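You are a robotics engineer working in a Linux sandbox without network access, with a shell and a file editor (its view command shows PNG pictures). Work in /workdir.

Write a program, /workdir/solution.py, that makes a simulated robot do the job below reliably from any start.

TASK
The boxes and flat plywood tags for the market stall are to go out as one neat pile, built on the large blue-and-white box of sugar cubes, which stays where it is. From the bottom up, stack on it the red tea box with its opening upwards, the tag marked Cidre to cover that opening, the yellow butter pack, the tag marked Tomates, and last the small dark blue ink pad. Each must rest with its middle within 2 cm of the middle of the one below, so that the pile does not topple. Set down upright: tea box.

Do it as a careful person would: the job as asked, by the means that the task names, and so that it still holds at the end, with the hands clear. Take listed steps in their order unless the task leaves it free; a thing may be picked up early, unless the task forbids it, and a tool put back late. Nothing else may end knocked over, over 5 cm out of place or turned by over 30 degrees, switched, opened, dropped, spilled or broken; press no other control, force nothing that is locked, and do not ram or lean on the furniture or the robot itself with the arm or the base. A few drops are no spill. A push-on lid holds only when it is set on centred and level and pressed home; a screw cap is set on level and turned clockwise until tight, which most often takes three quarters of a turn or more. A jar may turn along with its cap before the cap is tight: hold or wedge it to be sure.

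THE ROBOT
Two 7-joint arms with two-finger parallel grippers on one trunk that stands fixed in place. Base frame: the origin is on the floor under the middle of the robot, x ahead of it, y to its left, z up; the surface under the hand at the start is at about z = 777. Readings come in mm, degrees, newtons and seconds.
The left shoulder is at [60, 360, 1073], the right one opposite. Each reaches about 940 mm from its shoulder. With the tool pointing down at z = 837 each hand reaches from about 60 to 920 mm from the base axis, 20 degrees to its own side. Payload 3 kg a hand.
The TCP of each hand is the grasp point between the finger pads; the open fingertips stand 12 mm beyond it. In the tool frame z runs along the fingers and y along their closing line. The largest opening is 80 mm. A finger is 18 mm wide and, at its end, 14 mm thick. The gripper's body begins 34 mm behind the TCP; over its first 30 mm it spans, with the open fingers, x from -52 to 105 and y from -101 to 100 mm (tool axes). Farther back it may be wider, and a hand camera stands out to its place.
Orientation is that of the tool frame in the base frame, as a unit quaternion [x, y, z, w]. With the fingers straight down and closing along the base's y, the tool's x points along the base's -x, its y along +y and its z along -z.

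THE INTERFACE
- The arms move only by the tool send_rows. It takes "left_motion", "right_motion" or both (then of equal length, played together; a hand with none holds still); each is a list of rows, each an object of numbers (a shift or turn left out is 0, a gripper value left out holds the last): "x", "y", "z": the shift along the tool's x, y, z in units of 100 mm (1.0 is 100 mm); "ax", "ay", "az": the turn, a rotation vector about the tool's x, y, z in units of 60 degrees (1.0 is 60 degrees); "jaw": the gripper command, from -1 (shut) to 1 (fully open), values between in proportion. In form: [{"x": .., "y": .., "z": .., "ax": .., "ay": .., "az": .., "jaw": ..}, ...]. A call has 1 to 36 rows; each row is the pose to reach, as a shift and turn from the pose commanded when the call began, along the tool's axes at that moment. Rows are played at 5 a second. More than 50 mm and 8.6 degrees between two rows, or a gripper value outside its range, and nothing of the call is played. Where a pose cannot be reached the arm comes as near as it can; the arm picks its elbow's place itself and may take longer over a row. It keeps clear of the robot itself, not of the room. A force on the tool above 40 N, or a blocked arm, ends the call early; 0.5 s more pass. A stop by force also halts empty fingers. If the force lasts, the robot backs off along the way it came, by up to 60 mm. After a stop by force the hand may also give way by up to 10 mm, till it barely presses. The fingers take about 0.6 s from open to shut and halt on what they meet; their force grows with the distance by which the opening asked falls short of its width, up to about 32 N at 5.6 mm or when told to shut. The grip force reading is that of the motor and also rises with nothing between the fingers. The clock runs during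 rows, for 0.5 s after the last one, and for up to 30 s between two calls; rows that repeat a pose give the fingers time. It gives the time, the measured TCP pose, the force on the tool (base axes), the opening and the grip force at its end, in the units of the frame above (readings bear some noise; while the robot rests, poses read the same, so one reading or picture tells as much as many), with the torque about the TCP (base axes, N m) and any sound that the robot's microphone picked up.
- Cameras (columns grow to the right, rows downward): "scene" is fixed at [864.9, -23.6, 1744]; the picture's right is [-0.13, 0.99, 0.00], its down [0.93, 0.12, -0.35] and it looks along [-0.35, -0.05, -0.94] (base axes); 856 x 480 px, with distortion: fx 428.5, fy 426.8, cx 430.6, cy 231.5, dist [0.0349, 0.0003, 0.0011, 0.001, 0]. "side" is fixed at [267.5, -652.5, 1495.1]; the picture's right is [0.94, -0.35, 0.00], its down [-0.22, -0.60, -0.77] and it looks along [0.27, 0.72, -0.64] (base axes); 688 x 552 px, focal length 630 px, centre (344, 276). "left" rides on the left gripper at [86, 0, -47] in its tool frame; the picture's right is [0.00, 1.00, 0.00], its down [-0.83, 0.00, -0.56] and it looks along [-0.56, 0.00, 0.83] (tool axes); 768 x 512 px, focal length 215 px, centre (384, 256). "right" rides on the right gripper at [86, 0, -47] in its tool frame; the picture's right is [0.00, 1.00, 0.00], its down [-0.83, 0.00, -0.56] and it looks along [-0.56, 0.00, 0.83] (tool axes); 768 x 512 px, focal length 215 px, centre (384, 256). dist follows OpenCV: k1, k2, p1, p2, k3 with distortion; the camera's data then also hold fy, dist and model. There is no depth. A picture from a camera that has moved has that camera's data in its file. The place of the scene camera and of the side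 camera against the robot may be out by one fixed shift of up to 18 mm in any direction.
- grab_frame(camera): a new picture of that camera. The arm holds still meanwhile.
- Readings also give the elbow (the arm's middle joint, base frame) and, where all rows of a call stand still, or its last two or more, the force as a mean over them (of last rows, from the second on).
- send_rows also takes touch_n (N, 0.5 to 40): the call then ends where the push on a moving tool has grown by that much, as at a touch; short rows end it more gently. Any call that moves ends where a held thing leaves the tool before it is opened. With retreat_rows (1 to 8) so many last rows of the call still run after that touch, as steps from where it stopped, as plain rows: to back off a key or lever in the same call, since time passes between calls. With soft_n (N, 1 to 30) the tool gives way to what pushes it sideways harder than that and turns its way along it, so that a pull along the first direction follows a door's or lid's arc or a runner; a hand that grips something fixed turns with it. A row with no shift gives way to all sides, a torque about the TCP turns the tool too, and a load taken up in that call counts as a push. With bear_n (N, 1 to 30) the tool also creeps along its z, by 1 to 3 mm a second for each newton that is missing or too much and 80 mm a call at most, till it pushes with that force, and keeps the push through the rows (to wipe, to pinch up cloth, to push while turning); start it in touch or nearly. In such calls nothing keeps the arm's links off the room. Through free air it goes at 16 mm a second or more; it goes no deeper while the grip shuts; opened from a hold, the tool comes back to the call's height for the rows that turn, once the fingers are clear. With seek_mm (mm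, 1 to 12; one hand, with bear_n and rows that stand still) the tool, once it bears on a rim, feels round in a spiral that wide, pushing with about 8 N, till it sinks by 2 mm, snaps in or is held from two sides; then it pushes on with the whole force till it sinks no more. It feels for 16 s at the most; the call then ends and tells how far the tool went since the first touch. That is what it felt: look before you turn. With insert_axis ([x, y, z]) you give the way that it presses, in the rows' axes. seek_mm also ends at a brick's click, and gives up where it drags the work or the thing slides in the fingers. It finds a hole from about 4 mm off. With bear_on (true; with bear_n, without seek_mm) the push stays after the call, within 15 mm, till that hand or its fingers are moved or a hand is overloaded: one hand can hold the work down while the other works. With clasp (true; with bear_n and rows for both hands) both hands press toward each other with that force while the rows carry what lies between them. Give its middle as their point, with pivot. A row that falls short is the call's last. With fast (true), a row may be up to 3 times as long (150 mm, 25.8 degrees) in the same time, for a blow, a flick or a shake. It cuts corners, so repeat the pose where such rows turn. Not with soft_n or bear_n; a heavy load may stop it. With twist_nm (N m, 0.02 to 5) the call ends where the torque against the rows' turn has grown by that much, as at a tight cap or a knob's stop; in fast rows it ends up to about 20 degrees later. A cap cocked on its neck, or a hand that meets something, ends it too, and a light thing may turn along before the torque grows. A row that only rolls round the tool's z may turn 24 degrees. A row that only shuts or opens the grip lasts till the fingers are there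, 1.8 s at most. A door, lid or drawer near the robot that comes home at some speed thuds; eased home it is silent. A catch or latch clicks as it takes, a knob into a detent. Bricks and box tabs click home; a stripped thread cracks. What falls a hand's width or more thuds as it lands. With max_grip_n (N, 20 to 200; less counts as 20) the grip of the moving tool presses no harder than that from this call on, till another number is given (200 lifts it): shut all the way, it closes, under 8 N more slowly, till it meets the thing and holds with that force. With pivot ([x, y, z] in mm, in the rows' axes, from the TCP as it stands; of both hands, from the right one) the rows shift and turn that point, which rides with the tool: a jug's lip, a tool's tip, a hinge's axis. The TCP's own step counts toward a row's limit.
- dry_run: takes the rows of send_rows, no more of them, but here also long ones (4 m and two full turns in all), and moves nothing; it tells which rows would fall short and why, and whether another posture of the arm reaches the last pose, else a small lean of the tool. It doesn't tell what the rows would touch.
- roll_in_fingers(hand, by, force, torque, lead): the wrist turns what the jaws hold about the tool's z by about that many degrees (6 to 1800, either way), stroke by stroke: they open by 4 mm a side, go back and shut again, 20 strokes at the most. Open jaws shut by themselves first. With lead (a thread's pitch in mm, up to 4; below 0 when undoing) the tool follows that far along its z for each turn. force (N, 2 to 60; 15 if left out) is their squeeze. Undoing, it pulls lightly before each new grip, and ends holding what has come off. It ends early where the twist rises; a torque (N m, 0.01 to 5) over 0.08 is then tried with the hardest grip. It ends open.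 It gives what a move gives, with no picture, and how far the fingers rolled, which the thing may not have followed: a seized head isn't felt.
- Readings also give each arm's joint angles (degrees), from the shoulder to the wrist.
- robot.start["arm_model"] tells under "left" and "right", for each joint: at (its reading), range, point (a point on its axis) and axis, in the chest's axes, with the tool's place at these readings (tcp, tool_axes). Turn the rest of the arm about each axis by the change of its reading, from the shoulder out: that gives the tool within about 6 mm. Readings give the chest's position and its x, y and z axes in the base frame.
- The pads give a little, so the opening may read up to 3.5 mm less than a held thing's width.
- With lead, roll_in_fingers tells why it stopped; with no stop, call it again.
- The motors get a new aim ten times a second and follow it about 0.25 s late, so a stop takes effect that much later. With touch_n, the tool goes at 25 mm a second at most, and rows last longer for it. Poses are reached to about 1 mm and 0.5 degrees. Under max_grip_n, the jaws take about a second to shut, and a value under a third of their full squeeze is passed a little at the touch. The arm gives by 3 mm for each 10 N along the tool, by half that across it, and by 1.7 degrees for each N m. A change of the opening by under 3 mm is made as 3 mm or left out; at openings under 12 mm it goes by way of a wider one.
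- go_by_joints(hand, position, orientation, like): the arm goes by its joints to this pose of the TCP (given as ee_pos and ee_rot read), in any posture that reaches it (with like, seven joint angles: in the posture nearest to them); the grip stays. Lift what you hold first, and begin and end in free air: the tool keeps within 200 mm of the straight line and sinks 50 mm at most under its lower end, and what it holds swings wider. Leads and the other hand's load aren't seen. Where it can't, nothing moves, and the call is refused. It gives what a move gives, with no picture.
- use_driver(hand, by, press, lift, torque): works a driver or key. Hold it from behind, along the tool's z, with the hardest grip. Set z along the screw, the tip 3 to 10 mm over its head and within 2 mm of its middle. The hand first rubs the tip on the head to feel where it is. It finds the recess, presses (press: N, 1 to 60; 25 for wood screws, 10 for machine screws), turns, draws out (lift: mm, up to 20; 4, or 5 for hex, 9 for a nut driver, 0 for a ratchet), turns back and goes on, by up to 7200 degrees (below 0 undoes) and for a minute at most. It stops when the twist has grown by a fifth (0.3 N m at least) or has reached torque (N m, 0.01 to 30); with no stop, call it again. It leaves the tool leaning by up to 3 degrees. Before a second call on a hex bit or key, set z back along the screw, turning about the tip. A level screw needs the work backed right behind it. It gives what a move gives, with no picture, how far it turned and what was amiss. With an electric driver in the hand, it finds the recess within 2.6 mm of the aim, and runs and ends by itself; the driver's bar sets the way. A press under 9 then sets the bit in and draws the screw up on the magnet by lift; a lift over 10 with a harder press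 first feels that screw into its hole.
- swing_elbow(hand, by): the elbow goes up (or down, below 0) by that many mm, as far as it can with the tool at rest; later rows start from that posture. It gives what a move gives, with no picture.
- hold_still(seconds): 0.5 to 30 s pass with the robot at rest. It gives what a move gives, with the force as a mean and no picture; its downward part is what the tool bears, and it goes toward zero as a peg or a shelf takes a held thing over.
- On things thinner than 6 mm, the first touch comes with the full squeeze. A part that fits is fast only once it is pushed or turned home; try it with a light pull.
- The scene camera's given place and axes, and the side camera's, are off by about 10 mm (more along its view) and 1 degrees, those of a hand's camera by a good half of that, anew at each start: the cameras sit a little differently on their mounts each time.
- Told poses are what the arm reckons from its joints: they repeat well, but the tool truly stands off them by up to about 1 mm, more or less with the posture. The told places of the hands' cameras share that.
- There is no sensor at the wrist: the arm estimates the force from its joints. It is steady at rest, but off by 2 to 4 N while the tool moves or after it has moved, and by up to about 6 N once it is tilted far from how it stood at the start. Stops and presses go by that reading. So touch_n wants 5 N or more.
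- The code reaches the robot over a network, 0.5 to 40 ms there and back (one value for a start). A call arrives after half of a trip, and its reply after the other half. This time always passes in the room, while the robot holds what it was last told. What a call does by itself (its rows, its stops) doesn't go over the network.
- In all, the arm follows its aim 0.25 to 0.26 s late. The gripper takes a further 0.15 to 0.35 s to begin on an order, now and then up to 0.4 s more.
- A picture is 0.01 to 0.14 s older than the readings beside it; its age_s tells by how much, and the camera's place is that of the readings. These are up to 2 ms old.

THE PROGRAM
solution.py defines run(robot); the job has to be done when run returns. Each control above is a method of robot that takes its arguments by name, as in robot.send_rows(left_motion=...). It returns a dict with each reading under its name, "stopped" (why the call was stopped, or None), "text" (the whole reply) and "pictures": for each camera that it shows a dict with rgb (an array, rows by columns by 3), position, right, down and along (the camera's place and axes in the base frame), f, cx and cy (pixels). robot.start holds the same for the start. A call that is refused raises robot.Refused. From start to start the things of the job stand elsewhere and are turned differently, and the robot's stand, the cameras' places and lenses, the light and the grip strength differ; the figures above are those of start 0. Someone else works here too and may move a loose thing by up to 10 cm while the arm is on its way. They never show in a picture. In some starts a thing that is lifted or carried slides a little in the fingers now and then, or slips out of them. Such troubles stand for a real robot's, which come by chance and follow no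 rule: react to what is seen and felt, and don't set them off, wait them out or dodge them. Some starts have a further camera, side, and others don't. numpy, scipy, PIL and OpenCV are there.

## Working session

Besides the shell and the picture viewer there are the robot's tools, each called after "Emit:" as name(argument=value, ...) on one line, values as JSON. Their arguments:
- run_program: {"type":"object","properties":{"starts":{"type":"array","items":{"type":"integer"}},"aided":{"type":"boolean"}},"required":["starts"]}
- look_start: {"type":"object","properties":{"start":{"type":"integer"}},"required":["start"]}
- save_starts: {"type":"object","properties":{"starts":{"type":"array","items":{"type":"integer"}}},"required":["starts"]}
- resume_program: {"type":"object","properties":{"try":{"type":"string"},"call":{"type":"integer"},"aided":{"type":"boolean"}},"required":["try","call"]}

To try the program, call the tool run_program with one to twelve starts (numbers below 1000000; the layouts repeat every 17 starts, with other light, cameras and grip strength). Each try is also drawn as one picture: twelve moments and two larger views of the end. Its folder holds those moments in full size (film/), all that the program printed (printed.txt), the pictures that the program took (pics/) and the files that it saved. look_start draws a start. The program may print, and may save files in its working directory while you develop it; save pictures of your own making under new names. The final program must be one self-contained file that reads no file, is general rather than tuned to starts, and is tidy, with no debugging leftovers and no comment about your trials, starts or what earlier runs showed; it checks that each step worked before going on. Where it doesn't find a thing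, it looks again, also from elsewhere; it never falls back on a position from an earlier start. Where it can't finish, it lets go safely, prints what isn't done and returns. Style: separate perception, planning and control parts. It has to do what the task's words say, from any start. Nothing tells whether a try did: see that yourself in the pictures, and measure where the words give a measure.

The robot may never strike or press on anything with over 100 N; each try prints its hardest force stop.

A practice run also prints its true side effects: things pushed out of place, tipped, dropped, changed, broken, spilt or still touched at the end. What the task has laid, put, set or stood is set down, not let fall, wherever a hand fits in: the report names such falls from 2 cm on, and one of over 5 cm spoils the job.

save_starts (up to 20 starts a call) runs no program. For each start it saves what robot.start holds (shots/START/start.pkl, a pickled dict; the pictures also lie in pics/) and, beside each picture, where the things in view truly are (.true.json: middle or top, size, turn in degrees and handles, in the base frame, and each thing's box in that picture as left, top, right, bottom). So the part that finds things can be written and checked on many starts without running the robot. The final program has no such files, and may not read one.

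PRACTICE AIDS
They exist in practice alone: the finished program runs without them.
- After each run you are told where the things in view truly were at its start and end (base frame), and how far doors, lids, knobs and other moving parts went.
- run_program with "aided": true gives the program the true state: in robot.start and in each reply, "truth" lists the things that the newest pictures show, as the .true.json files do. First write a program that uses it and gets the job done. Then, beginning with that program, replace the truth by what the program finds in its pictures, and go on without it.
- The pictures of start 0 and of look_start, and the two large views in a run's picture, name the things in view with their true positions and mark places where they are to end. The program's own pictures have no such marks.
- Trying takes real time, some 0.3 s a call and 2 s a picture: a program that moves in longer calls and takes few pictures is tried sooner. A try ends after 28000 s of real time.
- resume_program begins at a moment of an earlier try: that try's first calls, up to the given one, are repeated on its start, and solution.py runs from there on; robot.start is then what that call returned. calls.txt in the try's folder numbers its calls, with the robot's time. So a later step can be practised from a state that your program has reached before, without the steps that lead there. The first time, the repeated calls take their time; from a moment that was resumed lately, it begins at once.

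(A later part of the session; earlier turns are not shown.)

```bash
cd /workdir && ls && wc -l src/*.py && cat src/00_head.py
```

```text
data
final.py
pics
runs
shots
solution.py
src
src_bak1
src_bak2
start0
tools
viz
   233 src/00_head.py
   204 src/10_see.py
   444 src/15_find.py
   524 src/20_plan.py
   151 src/30_arm.py
    27 src/35_spy.py
   131 src/40_aided1.py
   105 src/40_aided2.py
   223 src/40_job.py
    70 src/50_spy.py
  2112 total
"""Stack the tea box, two tags, the butter pack and the ink pad on the sugar box.

Lengths are in mm and angles in degrees. Poses are 4 x 4 matrices, in the base
frame unless their name says otherwise.
"""

import contextlib
import functools
import itertools
from dataclasses import dataclass, replace

import cv2
import numpy as np
from scipy import ndimage
from scipy.optimize import least_squares
from scipy.spatial import cKDTree
from scipy.spatial.transform import Rotation

SUGAR, TEA, BUTTER, INK = "sugar box", "tea box", "butter pack", "ink pad"
CIDRE, TOMATES = "tag Cidre", "tag Tomates"
TAGS = (CIDRE, TOMATES)
PILE = (SUGAR, TEA, CIDRE, BUTTER, TOMATES, INK)
BELOW = dict(zip(PILE[1:], PILE))
SIDES = ("left", "right")

# Rough length, width and height; the pictures and the fingers refine them.
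ROUGH_SIZE = {
    SUGAR: (170, 112, 54),
    TEA: (140, 66, 78),
    CIDRE: (100, 70, 3),
    BUTTER: (100, 62, 40),
    TOMATES: (100, 70, 3),
    INK: (90, 60, 14),
}
ROUGH_COUNTER_Z = 777.0


class Setback(Exception):
    """A step did not work; it may after another look."""


# ---------------------------------------------------------------------------
# Geometry
# ---------------------------------------------------------------------------


def make_pose(position=(0, 0, 0), rotation=None):
    pose = np.eye(4)
    pose[:3, 3] = position
    if rotation is not None:
        pose[:3, :3] = rotation.as_matrix()
    return pose


def level_pose(position, yaw):
    return make_pose(position, Rotation.from_euler("z", yaw, degrees=True))


def tool_pose(position, yaw, lean=0.0):
    """Fingers down, leaning ahead by lean; the camera looks toward yaw."""
    return make_pose(position, Rotation.from_euler("ZY", [yaw, 180 - lean], degrees=True))


def tool_angles(pose):
    """The yaw and lean of a tool pose."""
    yaw = np.arctan2(-pose[0, 1], pose[1, 1])
    ahead = pose[0, 2] * np.cos(yaw) + pose[1, 2] * np.sin(yaw)
    return np.degrees(yaw), np.degrees(np.arctan2(ahead, -pose[2, 2]))


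def shifted(pose, shift):
    moved = pose.copy()
    moved[..., :len(shift), 3] += shift
    return moved


def raised(pose, height):
    return shifted(pose, (0, 0, height))


def transform(pose, points):
    return points @ pose[:3, :3].T + pose[:3, 3]


def localise(pose, points):
    return (points - pose[:3, 3]) @ pose[:3, :3]


def pose_gap(first, second):
    """The distance and the angle between two poses."""
    turn = Rotation.from_matrix(first[:3, :3].T @ second[:3, :3])
    return np.linalg.norm(first[:3, 3] - second[:3, 3]), np.degrees(turn.magnitude())


def blend(first, second, share):
    """The pose that share of the way from the first to the second."""
    change = np.linalg.inv(first) @ second
    return first @ make_pose(share * change[:3, 3], Rotation.from_matrix(change[:3, :3]) ** share)


def wrap(angle, period=360.0):
    return (angle + period / 2) % period - period / 2


def unit(vectors):
    return vectors / np.maximum(np.linalg.norm(vectors, axis=-1, keepdims=True), 1e-9)


def grid_points(*axes):
    return np.stack(np.meshgrid(*axes, indexing="ij"), axis=-1).reshape(-1, len(axes))


def box_distance(points, low, high):
    """Signed distance of points from the axis-aligned box between two corners."""
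    outside = np.maximum(np.asarray(low) - points, points - np.asarray(high))
    return np.linalg.norm(np.maximum(outside, 0), axis=-1) + np.minimum(outside.max(axis=-1), 0)


@dataclass(frozen=True)
class Box:
    """A cuboid; as it lies, its own x runs along it, y across and z upward."""

    pose: np.ndarray
    size: np.ndarray

    @property
    def centre(self):
        return self.pose[:3, 3]

    @property
    def yaw(self):
        return np.degrees(np.arctan2(self.pose[1, 0], self.pose[0, 0]))

    @property
    def tilt(self):
        return np.degrees(np.arccos(min(self.pose[2, 2], 1.0)))

    @property
    def corners(self):
        return transform(self.pose, grid_points(*[(-0.5, 0.5)] * 3) * self.size)

    @property
    def top(self):
        return self.corners[:, 2].max()

    @property
    def bottom(self):
        return self.corners[:, 2].min()

    def at(self, pose):
        return replace(self, pose=pose)

    def grown(self, growth):
        return replace(self, size=self.size + growth)

    def levelled(self):
        """The level box that holds this one."""
        pose = level_pose(self.centre, self.yaw)
        return replace(self, pose=pose, size=np.ptp(localise(pose, self.corners), axis=0).round(3))

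    def distance(self, points):
        return box_distance(localise(self.pose, points), -self.size / 2, self.size / 2)

    def offset_from(self, other):
        return np.linalg.norm(self.centre[:2] - other.centre[:2])

    def parting(self, other):
        """The gap to another box, and the normal (toward this one) and offset of a plane between them."""
        axes = np.vstack([sign * box.pose[:3, :3].T for box in (self, other) for sign in (1, -1)])
        own, others = (self.corners @ axes.T).min(axis=0), (other.corners @ axes.T).max(axis=0)
        best = np.argmax(own - others)
        return own[best] - others[best], axes[best], others[best]

    def rests_on(self, other):
        gap, normal, _ = self.parting(other)
        return gap < 8 and normal[2] > 0.7 and self.centre[2] > other.centre[2] + 1

    def may_hide(self, other, eye):
        _, normal, offset = self.parting(other)
        return eye @ normal > offset

    def surface(self, spacing=6.0):
        """Points all over the six faces."""
        counts = np.ceil(self.size / spacing).astype(int) + 1
        points = grid_points(*[np.linspace(-0.5, 0.5, count) for count in counts])
        return transform(self.pose, points[np.abs(points).max(axis=1) > 0.499] * self.size)

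    def points(self):
        return self.surface()


@dataclass(frozen=True)
class Scene:
    """The job's things by name, points on all else, the counter's outline and height, and where moves failed."""

    things: dict
    clutter: np.ndarray
    outline: np.ndarray
    floor: float
    mishaps: tuple = ()

    @property
    def missing(self):
        return [name for name in PILE if name not in self.things]

    def obstacles(self, but=None):
        return np.vstack([self.clutter, *(box.points for name, box in self.things.items() if name != but)])

    def with_thing(self, name, box):
        return replace(self, things={**self.things, name: box})

    def without(self, *names):
        return replace(self, things={name: box for name, box in self.things.items() if name not in names})

    def extended(self, places):
        """The scene with these places taken into the counter's outline."""
        return replace(self, outline=cv2.convexHull(np.float32([*self.outline, *places]))[:, 0])

    def is_burdened(self, name):
        return any(other.rests_on(self.things[name]) for other in self.without(name).things.values())

    def depth(self, position):
        """How far a position lies inside the counter's outline."""
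        return cv2.pointPolygonTest(np.float32(self.outline), tuple(map(float, position[:2])), True)


def unexplored(middle):
    """A bare, wide counter of about the right height."""
    square = middle[:2] + 550 * np.array([(1, 1), (-1, 1), (-1, -1), (1, -1)])
    return Scene({}, np.empty((0, 3)), square, ROUGH_COUNTER_Z)
```

```bash
cd /workdir && cat src/10_see.py
```

```text
# ---------------------------------------------------------------------------
# Perception
# ---------------------------------------------------------------------------


@dataclass(eq=False)
class Camera:
    """What has been learnt about one hand camera: its shift on the mount and its colour cast."""

    mount: np.ndarray
    white: np.ndarray


class View:
    """One picture of a hand camera."""

    def __init__(self, picture, camera, tool, opening):
        self.camera, self.tool, self.opening = camera, tool, opening
        self.rgb = np.ascontiguousarray(picture["rgb"], np.uint8)
        self.told = make_pose(picture["position"], Rotation.from_matrix(
            np.column_stack([picture[axis] for axis in ("right", "down", "along")])))
        self.lens = np.array([[picture["f"], 0, picture["cx"] - 0.5],
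                              [0, picture.get("fy", picture["f"]), picture["cy"] - 0.5], [0, 0, 1]])

    @property
    def pose(self):
        return self.told @ self.camera.mount

    def project(self, points):
        local = localise(self.pose, points) @ self.lens.T
        return local[..., :2] / np.maximum(local[..., 2:], 1.0)

    def shows(self, point):
        """Whether a point lies in the picture or just outside it."""
        size = np.array(self.rgb.shape[1::-1])
        return localise(self.pose, point)[2] > 10 and (np.abs(self.project(point) - size / 2) < 0.55 * size).all()

    def mask_without(self, boxes):
        """A picture that is 1 where neither the gripper's body nor one of the boxes shows."""
        mask = np.zeros(self.rgb.shape[:2], np.uint8)
        mask[1:int(0.86 * len(mask)), 1:-1] = 1
        for box in boxes:
            points = box.surface(20)
            points = points[localise(self.pose, points)[:, 2] > 5]
            if len(points):
                cv2.fillConvexPoly(mask, cv2.convexHull(np.int32(self.project(points).round())), 0)
        return mask

    def fingers(self):
        """Boxes round the tips and the roots of this hand's fingers."""
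        parts = ((np.array([22, 18, 23]), 3), (np.array([24, 23, 10]), -13), (np.array([26, 30, 28]), -32))
        return [Box(self.tool @ make_pose((0, side * (self.opening + size[1] - 3) / 2, height)), size)
                for side in (1, -1) for size, height in parts]

    def unmasked(self):
        return self.mask_without(self.fingers)

    def colours(self):
        """Red over green, blue over green and brightness, as logarithms and against the counter's grey."""
        smooth = cv2.GaussianBlur(np.float32(self.rgb), (0, 0), 0.8)
        red, green, blue = cv2.split(np.log((smooth + 4) / np.float32(self.camera.white + 4)))
        return red - green, blue - green, np.maximum.reduce([red, green, blue])

    def from_above(self, image, grid, height):
        """The image as it looks from above if all that it shows lies at this height."""
        plane = np.array([[grid.step, 0, 0], [0, grid.step, 0], [*grid.origin, height] - self.pose[:3, 3]])
        mapping = self.lens @ (plane @ self.pose[:3, :3]).T
        warped = cv2.warpPerspective(image, mapping, (grid.count,) * 2, flags=cv2.INTER_LINEAR | cv2.WARP_INVERSE_MAP)
        cells = np.arange(grid.count)
        warped[mapping[2, 0] * cells + mapping[2, 1] * cells[:, None] + mapping[2, 2] < 1] = 0
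        return warped


@dataclass(frozen=True)
class Grid:
    """A square map of the counter; its columns run along x and its rows along y."""

    middle: np.ndarray
    radius: float
    step: float

    @property
    def origin(self):
        return self.middle[:2] - self.radius

    @property
    def count(self):
        return int(2 * self.radius / self.step) + 1

    def place(self, cells):
        return self.origin + self.step * np.asarray(cells)

    def cells(self, places):
        return np.int32(np.clip((places[..., :2] - self.origin) / self.step + 0.5, 0, self.count - 1))


def landmarks(view, grid, height):
    """Places on the counter, rays (camera frame) and descriptors of a view's distinct spots."""
    grey = cv2.createCLAHE(3.0, (6, 4)).apply(cv2.cvtColor(view.rgb, cv2.COLOR_RGB2GRAY))
    mask = cv2.erode(view.from_above(view.unmasked, grid, height), np.ones((9, 9), np.uint8))
    image = view.from_above(grey, grid, height)
    sift = cv2.SIFT_create(1500, contrastThreshold=0.02)
    upright = {spot.pt: cv2.KeyPoint(*spot.pt, spot.size, 0, 0, spot.octave) for spot in sift.detect(image, mask)}
    spots, descriptors = sift.compute(image, list(upright.values()))
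    places = grid.place(np.reshape([spot.pt for spot in spots], (-1, 2)))
    rays = unit(localise(view.pose, np.column_stack([places, np.full(len(places), height)])))
    return places, rays, descriptors


def match_landmarks(views, grid, height):
    """For each spot found in two views: the indices of those views and its ray in each."""
    found = [landmarks(view, grid, height) for view in views]
    indices, rays = [], []
    for (a, first), (b, second) in itertools.combinations(enumerate(found), 2):
        if min(len(first[0]), len(second[0])) < 2:
            continue
        nearby = np.uint8(np.linalg.norm(first[0][:, None] - second[0], axis=-1) < 90)
        for pair in cv2.BFMatcher().knnMatch(first[2], second[2], 2, nearby):
            if len(pair) == 2 and pair[0].distance < min(0.7 * pair[1].distance, 280):
                indices.append((a, b))
                rays.append((first[1][pair[0].queryIdx], second[1][pair[0].trainIdx]))
    return np.array(indices), np.array(rays)


def triangulate(poses, rays):
    """Where pairs of rays meet, by what angle (radians) they miss each other, and the sine between them."""
    origins, ways = poses[..., :3, 3], np.einsum("npij,npj->npi", poses[..., :3, :3], rays)
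    across = np.cross(ways[:, 0], ways[:, 1])
    sine = np.maximum(np.linalg.norm(across, axis=1), 1e-6)
    base = origins[:, 1] - origins[:, 0]
    ranges = (np.cross(base[:, None], ways[:, ::-1]) * across[:, None]).sum(-1) / sine[:, None] ** 2
    miss = (base * across).sum(-1) / sine / np.maximum(np.linalg.norm(ranges, axis=1), 100)
    return (origins + ranges[..., None] * ways).mean(axis=1), miss, sine


def calibrate(views, middle, height):
    """Set the cameras' mounts so that the views agree; gives the landmarks that several views confirm."""
    cameras = list(dict.fromkeys(view.camera for view in views))
    indices, rays = match_landmarks(views, Grid(middle, 520, 1.25), height)
    if len(indices) < 40:
        raise Setback("the pictures show too little to calibrate the cameras")

    def meet(values):
        for camera, (shift, turn) in zip(cameras, values.reshape(-1, 2, 3)):
            camera.mount = make_pose(6 * shift, Rotation.from_rotvec(0.6 * turn, degrees=True))
        return triangulate(np.array([view.pose for view in views])[indices], rays)

    def residuals(values, scale):
        miss = meet(values)[1] / scale
        return np.concatenate([np.sign(miss) * np.sqrt(np.log1p(miss ** 2)), values])

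    values = np.zeros(6 * len(cameras))
    for scale in (0.02, 0.006, 0.002):
        values = least_squares(residuals, values, args=(scale,), max_nfev=25).x
    points, miss, sine = meet(values)
    sound = (np.abs(miss) < 0.003) & (sine > 0.25)
    points, indices = points[sound], indices[sound]
    groups = cKDTree(points).query_ball_point(points, 2.5)
    confirmed = [points[group].mean(axis=0) for group in groups if len(np.unique(indices[group])) >= 4]
    return np.reshape(confirmed, (-1, 3))


def counter_height(landmarks):
    """The height of the lowest level that many landmarks share."""
    heights = landmarks[np.abs(landmarks[:, 2] - ROUGH_COUNTER_Z) < 25, 2]
    if len(heights) < 20:
        raise Setback("the pictures show too little of the counter")
    return np.percentile(heights[np.abs(heights - np.median(heights)) < 5], 5) - 0.5


def agreed_edges(views, grid, height):
    """For each cell, how well (0 to 1) the views agree on an edge there at this height."""
    ways, seen = 0, 0
    for view in views:
        grey = np.log(cv2.cvtColor(view.rgb, cv2.COLOR_RGB2GRAY) + np.float32(12))
        plan = view.from_above(cv2.GaussianBlur(grey, (0, 0), 0.7), grid, height)
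        plan = cv2.GaussianBlur(plan, (0, 0), 0.8) - cv2.GaussianBlur(plan, (0, 0), 3)
        slope = cv2.Sobel(plan, -1, 1, 0) + 1j * cv2.Sobel(plan, -1, 0, 1)
        mask = cv2.erode(view.from_above(view.unmasked, grid, height), np.ones((9, 9), np.uint8))
        ways, seen = ways + mask * slope / np.hypot(np.abs(slope), 0.04), seen + mask
    return np.abs(ways) / np.maximum(seen, 7)


def counter_outline(views, middle, height):
    """The convex outline of the joints, stains and rims that lie at the counter's height."""
    grid = Grid(middle, 560, 2.0)
    lower, level, higher = (agreed_edges(views, grid, height + rise) for rise in (-20, 0, 20))
    labels, _ = ndimage.label((level > 0.72) & (level > np.maximum(lower, higher) + 0.15), np.ones((3, 3)))
    cells = np.argwhere((labels > 0) & (np.bincount(labels.ravel())[labels] >= 30))
    if len(cells) < 300:
        raise Setback("the pictures show too little of the counter")
    return cv2.convexHull(np.float32(grid.place(cells[:, ::-1])))[:, 0]


def balance_white(views, grid, height):
    """Take the commonest colour within the grid, the counter's grey, as each camera's white."""
    for camera in {view.camera for view in views}:
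        pixels = [view.from_above(view.rgb, grid, height)[view.from_above(view.unmasked, grid, height) > 0]
                  for view in views if view.camera is camera]
        camera.white = np.median(np.vstack(pixels), axis=0)
```

```bash
cd /workdir && cat src/15_find.py
```

```text
def ramp(values, zero, one):
    return np.clip((values - zero) / (one - zero), 0, 1)


def any_blue(red, blue, bright):
    return ramp(blue - 0.5 * red, 0.2, 0.5) * ramp(blue, 0.1, 0.25)


def navy(red, blue, bright):
    return ramp(blue, 0.15, 0.35) * ramp(red + 0.45 * blue, -0.12, 0.0)


def scarlet(red, blue, bright):
    return ramp(red, 0.3, 0.7) * ramp(blue, -0.8, -0.5) * ramp(bright, -1.3, -0.6)


def yellow(red, blue, bright):
    return ramp(blue + red, -0.25, -0.55) * ramp(red, -0.25, -0.1)


def plywood(red, blue, bright):
    return (ramp(red - blue + 0.2 * bright, 0.06, 0.42) * ramp(blue + red, -0.5, -0.3) * ramp(blue + red, 0.25, 0.1)
            * ramp(bright, -0.8, -0.4))


def charcoal(red, blue, bright):
    return ramp(bright, -0.4, -0.9) * ramp(red - blue, 0.2, 0.0)


def colourful(red, blue, bright):
    return ramp(np.hypot(red, 0.7 * blue), 0.22, 0.34)


def black(red, blue, bright):
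    return ramp(bright, -0.5, -0.9)


@dataclass(frozen=True)
class Look:
    """The tint and shape of a thing.

    Rings of four vertices, each given by its shares of the length, width and
    height, are joined by walls; after these come the base and the lid. The
    faces whose numbers are in bare lack the tint. axes tells which of its
    usual length, width and height lie along, across and upward.
    """

    tint: object = None
    rings: tuple = ((1, 1, -0.5), (1, 1, 0.5))
    bare: tuple = ()
    axes: tuple = (0, 1, 2)

    def vertices(self):
        ring = np.array([(0.5, 0.5, 1), (-0.5, 0.5, 1), (-0.5, -0.5, 1), (0.5, -0.5, 1)])
        return np.vstack([ring * shares for shares in self.rings])

    def faces(self):
        """Vertex indices, anticlockwise as seen from outside."""
        top = len(self.vertices) - 4
        walls = [np.add(ring, (i, (i + 1) % 4, (i + 1) % 4 + 4, i + 4)) for ring in range(0, top, 4) for i in range(4)]
        return np.array([*walls, (3, 2, 1, 0), top + np.arange(4)])

    def tinted_faces(self):
        return np.delete(self.faces, list(self.bare), axis=0)


def border(faces, pixels):
    """Pairs of vertex indices round those of the faces that show, given the vertices' pixels."""
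    sides = {pair for face in faces.tolist() if cv2.contourArea(np.float32(pixels[face]), True) < 0
             for pair in zip(face, face[1:] + face[:1])}
    return {pair for pair in sides if pair[::-1] not in sides}


CUBOID = Look()
CARTON = ((0.98, 0.86, -0.5), (0.97, 0.91, 0.08), (0.92, 0.75, 0.54))
PADDED_CASE = ((1, 1, -0.5), (1, 1, 0.35), (0.9, 0.85, 0.5))

# For each thing, the ways in which it may lie, the usual one first.
LOOKS = {
    SUGAR: [Look(any_blue)],
    TEA: [Look(scarlet, CARTON, bare=(1, 3, 9))],
    CIDRE: [Look(plywood)],
    BUTTER: [Look(yellow), Look(yellow, axes=(0, 2, 1)), Look(yellow, axes=(1, 2, 0))],
    TOMATES: [Look(plywood)],
    INK: [Look(navy, PADDED_CASE, bare=tuple(range(9))), Look(charcoal)],
}


@dataclass(frozen=True)
class Thing(Box):
    """A box that has been seen, and how it looks as it lies."""

    look: Look

    def lying_as(self, look):
        return Thing(self.pose, self.size[np.argsort(self.look.axes)][list(look.axes)], look)


def unseen(name):
    return Thing(np.eye(4), np.array(ROUGH_SIZE[name], float), LOOKS[name][0])


# How far a fit may shift (3), turn (3) and stretch (3) a box, along its own axes.
RESTING = np.array([15, 15, 0, 0, 0, 15, 0, 0, 0])
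LOOSE = np.array([15, 15, 10, 15, 15, 15, 0, 0, 0])
UNMEASURED = np.array([15, 15, 0, 0, 0, 15, 0.03, 0.03, 0.03])
PINCHED = np.array([10, 0.3, 10, 1, 8, 0.5, 0, 0, 0])

# Merits of a sighting.
FAIR, CREDIBLE, CERTAIN = 0.85, 1.08, 1.33


def vary(poses, changes):
    """Poses, each shifted and turned along its own axes."""
    steps = np.zeros(changes.shape[:-1] + (4, 4)) + np.eye(4)
    steps[..., :3, 3] = changes[..., :3]
    steps[..., :3, :3] = Rotation.from_rotvec(changes[..., 3:6], degrees=True).as_matrix()
    return poses @ steps


def sample(image, pixels):
    """An image's values at an array of pixel positions."""
    flat = np.float32(np.clip(pixels, -1, 9999)).reshape(len(pixels), -1, 2)
    values = cv2.remap(image, flat, None, cv2.INTER_LINEAR, borderMode=cv2.BORDER_REPLICATE)
    return values.reshape(pixels.shape[:-1] + image.shape[2:])


def sum_within(row_sums, polygons):
    """An image's sum within each convex, anticlockwise polygon, from its running sums along the rows."""
    x, y = np.moveaxis(polygons, (-1, -2), (0, 1))[..., None]
    top, bottom = np.clip([y.min(axis=0), y.max(axis=0)], 0, len(row_sums))
    rows = top + (bottom - top) * np.arange(0.05, 1, 0.1, dtype=np.float32)
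    fall = np.roll(y, -1, axis=0) - y + 1e-6
    columns = x + (rows - y) * ((np.roll(x, -1, axis=0) - x) / fall)
    left, right = np.where(fall > 0, columns, -np.inf).max(axis=0), np.where(fall > 0, np.inf, columns).min(axis=0)
    before, through = (sample(row_sums, np.stack([ends, rows], axis=-1)) for ends in (left, right))
    return np.maximum(through - before, 0).mean(axis=-2) * (bottom - top)


class Clue:
    """What one view shows of a thing that is near a guess, among other things that may hide it."""

    def __init__(self, view, guess, others):
        self.view, self.look = view, guess.look
        screens = [*view.fingers, *(other.grown(4) for other in others)]
        self.open = np.float32(view.mask_without(box for box in screens if box.may_hide(guess, view.pose[:3, 3])))
        self.pixel_size = max(localise(view.pose, guess.centre)[2], 40) / view.lens[0, 0]
        tint = self.look.tint(*view.colours)
        window = view.project(guess.centre) + grid_points(*[np.linspace(-85, 85, 30)] * 2) / self.pixel_size
        faint, strong = np.percentile(sample(tint, window), (40, 94))
        self.tint = np.float32(ramp(tint, min(faint, 0.5), max(strong, min(faint, 0.5) + 0.4)))
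        self.sums = np.cumsum(weighted(self.tint, self.open), axis=1)

    def areas(self, look, poses, size, zoom=1.0):
        """For each pose, how much (square mm) of the faces shows with the right tint, and at all."""
        pixels = self.view.project((look.vertices * size) @ poses[:, :3, :3].swapaxes(1, 2) + poses[:, None, :3, 3])
        pixels += (zoom - 1) * (pixels - np.median(pixels, axis=1, keepdims=True))
        return sum_within(self.sums, np.float32(pixels)[:, look.tinted_faces]).sum(axis=1).T * self.pixel_size ** 2

    def _border_points(self, box):
        """Points on a box's border as shares of its size, their normals, and whether the tint ends there."""
        vertices = self.look.vertices
        pixels = self.view.project(transform(box.pose, vertices * box.size))
        tinted = border(self.look.tinted_faces, pixels)
        rows = []
        for first, last in sorted(tinted | border(self.look.faces, pixels)):
            course = pixels[last] - pixels[first]
            count = int(min(np.linalg.norm((vertices[last] - vertices[first]) * box.size) / 4, np.hypot(*course) / 3))
            normal = unit(course)[::-1] * (-1, 1)
            rows += [(*share, *normal, (first, last) in tinted)
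                     for share in np.linspace(vertices[first], vertices[last], count + 2)[1:-1]]
        return np.split(np.reshape(rows, (-1, 6)), (3, 5), axis=1)

    def edges(self, box, scope):
        """For the points of a box's border that show: shares, normals, the nearest edge and its strength."""
        shares, normals, tinted = self._border_points(box)
        if not len(shares):
            return shares, normals, normals, np.empty(0)
        points = transform(box.pose, shares * box.size)
        spread = max(scope / self.pixel_size, 1.0)
        offsets = np.arange(-2 * spread - 5, 2 * spread + 5, 0.25)
        lines = self.view.project(points)[:, None] + offsets[:, None] * normals[:, None]
        print_width = int(4 * (3 + 1.5 / self.pixel_size))
        tint = ndimage.grey_closing(sample(self.tint, lines), (1, print_width))
        colour = ndimage.grey_closing(np.log(sample(self.view.rgb, lines) + np.float32(15)), (1, print_width, 1))
        fading = np.clip(-15 * ndimage.gaussian_filter1d(tint, 5, axis=1, order=1), 0, 1)
        change = 20 * np.linalg.norm(ndimage.gaussian_filter1d(colour, 2, axis=1, order=1), axis=2)
        strength = change / (1 + change) * np.where(tinted, 0.15 + fading, 0.5)
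        best = np.arange(len(lines)), (strength * np.exp(-0.5 * (offsets / spread) ** 2)).argmax(axis=1)
        seen = sample(self.open, lines[:, np.abs(offsets) < 2]).min(axis=1) > 0.5
        seen &= localise(self.view.pose, points)[:, 2] > 10
        return shares[seen], normals[seen], lines[best][seen], strength[best][seen]


def overlap(clues, poses, size):
    """For each pose, how well (0 to 1) the thing's faces coincide with its tint in the pictures."""
    hit, shown = sum(clue.areas(clue.look, poses, size) for clue in clues)
    around = sum(clue.areas(CUBOID, poses, size, zoom=1.45)[0] for clue in clues)
    return hit / (shown + np.maximum(around - hit, 0) + 100 * len(clues))


def search(clues, box, freedom, floor, yaws=(0,)):
    """The box moved to where it overlaps best, by a random search that narrows down."""
    random = np.random.default_rng(0)
    poses = np.array([box.pose @ level_pose((0, 0, 0), yaw) for yaw in yaws])
    for spread in (1.0, 0.8, 0.6, 0.4, 0.25, 0.15):
        parents = np.repeat(poses, 130 // len(poses), axis=0)
        poses = np.vstack([poses, vary(parents, random.normal(size=(len(parents), 9)) * freedom * spread)])
        lowest = poses[:, 2, 3] - np.abs(poses[:, 2, :3]) @ box.size / 2
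        poses[:, 2, 3] += np.maximum(floor - lowest, 0)
        poses = poses[np.argsort(-overlap(clues, poses, box.size))[:10]]
    return box.at(poses[0])


def fit_edges(clues, guess, freedom, scopes=(6, 3, 1.5)):
    """The box near a guess whose border lies on the pictures' edges, and the share of it that does."""
    def varied(values):
        growth = guess.size * (values * freedom)[6:]
        return guess.grown(growth).at(raised(vary(guess.pose, values * freedom), growth[2] / 2))

    def misses(values, edges):
        box = varied(values)
        return np.concatenate([
            ((clue.view.project(transform(box.pose, shares * box.size)) - pixels) * normals).sum(axis=1)
            * min(clue.pixel_size, 1.0) for clue, (shares, normals, pixels, _) in zip(clues, edges)])

    def residuals(values, edges, weights, scope):
        miss = misses(values, edges) / (0.5 * scope)
        return np.concatenate([weights * np.sign(miss) * np.sqrt(np.log1p(miss ** 2)), values])

    values = np.zeros(len(freedom))
    for scope in scopes:
        edges = [clue.edges(varied(values), scope) for clue in clues]
        strengths = np.concatenate([strength for *_, strength in edges])
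        values = least_squares(residuals, values, args=(edges, 0.5 * np.sqrt(strengths), scope), max_nfev=10).x
    met = (np.abs(misses(values, edges)) < 1.5) & (strengths > 0.15)
    return varied(values), met.sum() / max(len(met), 12)


@dataclass(frozen=True)
class Sighting:
    """A thing, the share of its border that lies on edges, and its overlap with the right tint."""

    thing: Thing
    support: float = 0.0
    overlap: float = 0.0

    @property
    def merit(self):
        return self.support + 0.7 * self.overlap


def sight(clues, guess, freedom):
    if not clues:
        return Sighting(guess)
    thing, support = fit_edges(clues, guess, freedom)
    return Sighting(thing, support, overlap(clues, thing.pose[None], thing.size)[0])


def gather_clues(views, guess, scene):
    return [Clue(view, guess, scene.things.values()) for view in views if view.shows(guess.centre)]


def track(views, guess, freedom, scene):
    """The best sighting of a thing at or near the guess; the scene holds the other things."""
    clues = gather_clues(views, guess, scene)
    near = sight(clues, guess, freedom)
    if not clues or near.merit > CERTAIN:
        return near
    farther = sight(clues, search(clues, guess, freedom, min(scene.floor, guess.bottom)), freedom)
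    return farther if farther.merit > max(near.merit + 0.1, CREDIBLE) else near


def grid_over(scene, step):
    low, high = scene.outline.min(axis=0), scene.outline.max(axis=0)
    return Grid((low + high) / 2, (high - low).max() / 2 + 150, step)


def agreed_share(views, images, grid, height, least_views):
    """For each cell, the mean of the images' first channel, given the second as its weight."""
    total, seen = cv2.split(sum(view.from_above(image, grid, height) for view, image in zip(views, images)))
    return total / np.maximum(seen, least_views)


def weighted(image, mask):
    return cv2.merge([image * mask, np.float32(mask)])


def likely_spots(views, thing, scene):
    """Places over the counter where the views agree on a patch of a thing's tint, the likeliest first."""
    grid = grid_over(scene, 6.0)
    images = [cv2.blur(weighted(thing.look.tint(*view.colours), view.unmasked), (3, 3)) for view in views]
    highest = max([scene.floor] + [box.top for box in scene.things.values()])
    heights = np.arange(scene.floor, highest + 10, 12) + thing.size[2] / 2
    blur = np.sqrt(thing.size[0] * thing.size[1]) / 4 / grid.step
    layers = []
    for height in heights:
        agreed = agreed_share(views, images, grid, height, 0.4 * len(views) + 0.5) ** 2
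        patches = cv2.GaussianBlur(agreed, (0, 0), blur) - cv2.GaussianBlur(agreed, (0, 0), 3 * blur)
        layers.append(patches * (1 - (height - heights[0]) / 600))
    best, levels = np.max(layers, axis=0), np.argmax(layers, axis=0)
    peaks = np.argwhere((best == ndimage.maximum_filter(best, 9)) & (best > 0.015))
    spots = [np.array([*grid.place((column, row)), heights[levels[row, column]]])
             for row, column in sorted(peaks, key=lambda peak: -best[tuple(peak)])]
    return [spot for spot in spots if scene.depth(spot) > -150]


def sightings_near(views, thing, spot, scene, freedom):
    """Sightings of a thing that lies on the counter, on another thing or, less likely, aslant."""
    clues = gather_clues(views, Thing(make_pose(spot), np.ones(3), thing.look), scene)
    if not clues:
        return
    yaws = range(0, 180, 15)
    tops = [box.top for box in scene.things.values() if box.distance(np.array([*spot[:2], box.centre[2]])) < 15]
    for ground in (scene.floor, *tops):
        guess = thing.at(make_pose((*spot[:2], ground + thing.size[2] / 2)))
        yield sight(clues, search(clues, guess, RESTING, scene.floor, yaws), freedom)
    aslant = sight(clues, search(clues, thing.at(make_pose(spot)), LOOSE, scene.floor, yaws), LOOSE)
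    yield replace(aslant, support=aslant.support - 0.1)


def is_plausible(thing, scene):
    """Whether a thing rests on something, cuts through nothing and is not just a known thing again."""
    gaps = [thing.bottom - scene.floor] + [thing.parting(other)[0] for other in scene.things.values()]
    twins = [other for other in scene.things.values() if other.look.tint is thing.look.tint]
    return -7 < min(gaps) < 14 and all(np.linalg.norm(twin.centre - thing.centre) > 15 for twin in twins)


def find(views, ways_to_lie, scene, freedom=RESTING):
    """The best sighting of a thing anywhere over the counter; the scene holds the other things."""
    best = Sighting(ways_to_lie[0])
    for thing in ways_to_lie:
        for spot in likely_spots(views, thing, scene)[:7]:
            for sighting in sightings_near(views, thing, spot, scene, freedom):
                if sighting.merit > best.merit and is_plausible(sighting.thing, scene):
                    best = sighting
                if best.merit > CERTAIN:
                    return best
    return best


def lettering_aspect(views, tag, scene):
    """How many times as long as high the word on a tag is, or None if it shows none."""
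    along, across = np.linspace(-0.43, 0.43, 87) * tag.size[0], np.linspace(-0.4, 0.4, 57) * tag.size[1]
    points = grid_points(along, across, (tag.size[2] / 2,))
    total, weights = 0, 1e-9
    for clue in gather_clues(views, tag, scene):
        pixels = clue.view.project(transform(tag.pose, points))
        shade = np.log(sample(clue.view.rgb, pixels)[:, 0] + 10.0).reshape(len(along), len(across))
        weight = sample(clue.open, pixels) / clue.pixel_size ** 2
        total, weights = total + weight * ndimage.black_tophat(shade, 11).ravel(), weights + weight
    darkness = total / weights
    strokes = points[darkness > max(0.5 * np.percentile(darkness, 98), 0.15)]
    return strokes[:, 0].std() / strokes[:, 1].std() if len(strokes) > 150 else None


def find_clutter(views, scene):
    """Points on whatever else stands on the counter: low coloured things, and black ones too bulky for shadows."""
    grid, heights = grid_over(scene, 3.0), scene.floor + np.arange(3, 100, 5)
    masks = [view.mask_without([*view.fingers, *(box.grown(10) for box in scene.things.values())]) for view in views]
    counter = np.zeros((grid.count,) * 2, np.uint8)
    cv2.fillConvexPoly(counter, grid.cells(scene.outline), 1)

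    def bodies(tint, least_size, least_below, most_above):
        images = [weighted(tint(*view.colours), mask) for view, mask in zip(views, masks)]
        shares = np.array([agreed_share(views, images, grid, height, 3) for height in heights])
        agreed = (shares > 0.72) & (np.minimum.accumulate(shares) > least_below) & (shares[-1] <= most_above)
        cores = ndimage.minimum_filter(agreed, least_size)
        cores = ndimage.binary_dilation(cores & ndimage.binary_erosion(counter, iterations=5), None, 15, cores)
        return agreed & ndimage.maximum_filter(cores, np.add(least_size, 2))

    solid = bodies(colourful, (2, 3, 3), 0.2, 0.6) | bodies(black, (6, 7, 7), 0.6, 1.0)
    solid = np.logical_or.accumulate(solid[::-1])[::-1]
    cells = np.argwhere(solid & ~ndimage.binary_erosion(solid, border_value=1))
    return np.column_stack([grid.place(cells[:, :0:-1]), heights[cells[:, 0]] + 2])


def rough_middle(views):
    """About where the things lie, from views that are not yet calibrated."""
    between_hands = np.mean([view.tool[:3, 3] for view in views], axis=0)
    balance_white(views, Grid(1.3 * between_hands, 300, 10), ROUGH_COUNTER_Z)
    spots = [spot for name in PILE for spot in likely_spots(views, unseen(name), unexplored(between_hands))[:1]]
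    spots = np.array([between_hands, *spots])[:, :2]
    distances = np.linalg.norm(spots - np.median(spots, axis=0), axis=1)
    return spots[distances <= max(550, distances.min())].mean(axis=0)


def map_counter(views, middle):
    """Calibrate the cameras by the views, and give the bare counter."""
    floor = counter_height(calibrate(views, middle, ROUGH_COUNTER_Z))
    balance_white(views, Grid(middle, 200, 5), floor)
    return Scene({}, np.empty((0, 3)), counter_outline(views, middle, floor), floor)


def name_tags(views, scene):
    """The scene with the tags' names exchanged if the longer word, Tomates, is on the wrong one."""
    evidence = 0.0
    for name, sign in ((CIDRE, 1), (TOMATES, -1)):
        if name in scene.things and (aspect := lettering_aspect(views, scene.things[name], scene.without(name))):
            evidence += sign * np.log(aspect / 3.4)
    names = {CIDRE: TOMATES, TOMATES: CIDRE} if evidence > 0 else {}
    return replace(scene, things={names.get(name, name): thing for name, thing in scene.things.items()})


def add_missing(views, scene, last_seen):
    """The scene with those of its missing things that the views show."""
    missing = scene.missing
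    for name in sorted(missing, key=TAGS.__contains__):
        thing, freedom = (last_seen[name], RESTING) if name in last_seen else (unseen(name), UNMEASURED)
        sighting = find(views, [thing.lying_as(look) for look in LOOKS[name]], scene, freedom)
        if sighting.merit > FAIR:
            scene = scene.with_thing(name, sighting.thing).extended([sighting.thing.centre[:2]])
    return name_tags(views, scene) if set(TAGS) <= set(missing) else scene


def recheck(views, scene, name):
    """The best sighting of a thing about where the scene has it."""
    thing = scene.things[name]
    return track(views, thing, RESTING if thing.tilt < 0.1 else LOOSE, scene.without(name))


def review(views, scene, place):
    """The scene with the things round a place as the views show them, and without those that are gone."""
    for name in sorted(scene.things, key=lambda name: -scene.things[name].top):
        if np.linalg.norm(scene.things[name].centre[:2] - place[:2]) < 220:
            sighting, burdened = recheck(views, scene, name), scene.is_burdened(name)
            if sighting.merit > (CERTAIN if burdened else FAIR):
                scene = scene.with_thing(name, sighting.thing)
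            elif not burdened:
                scene = scene.without(name)
    return scene


def held_as_seen(view, expected, scene):
    """A thing between the fingers: as expected, unless the view shows that it has slid."""
    sighting = track([view], expected, PINCHED, scene)
    distance, angle = pose_gap(sighting.thing.pose, expected.pose)
    return sighting.thing if sighting.merit > CREDIBLE and (distance > 8 or angle > 7) else expected
```

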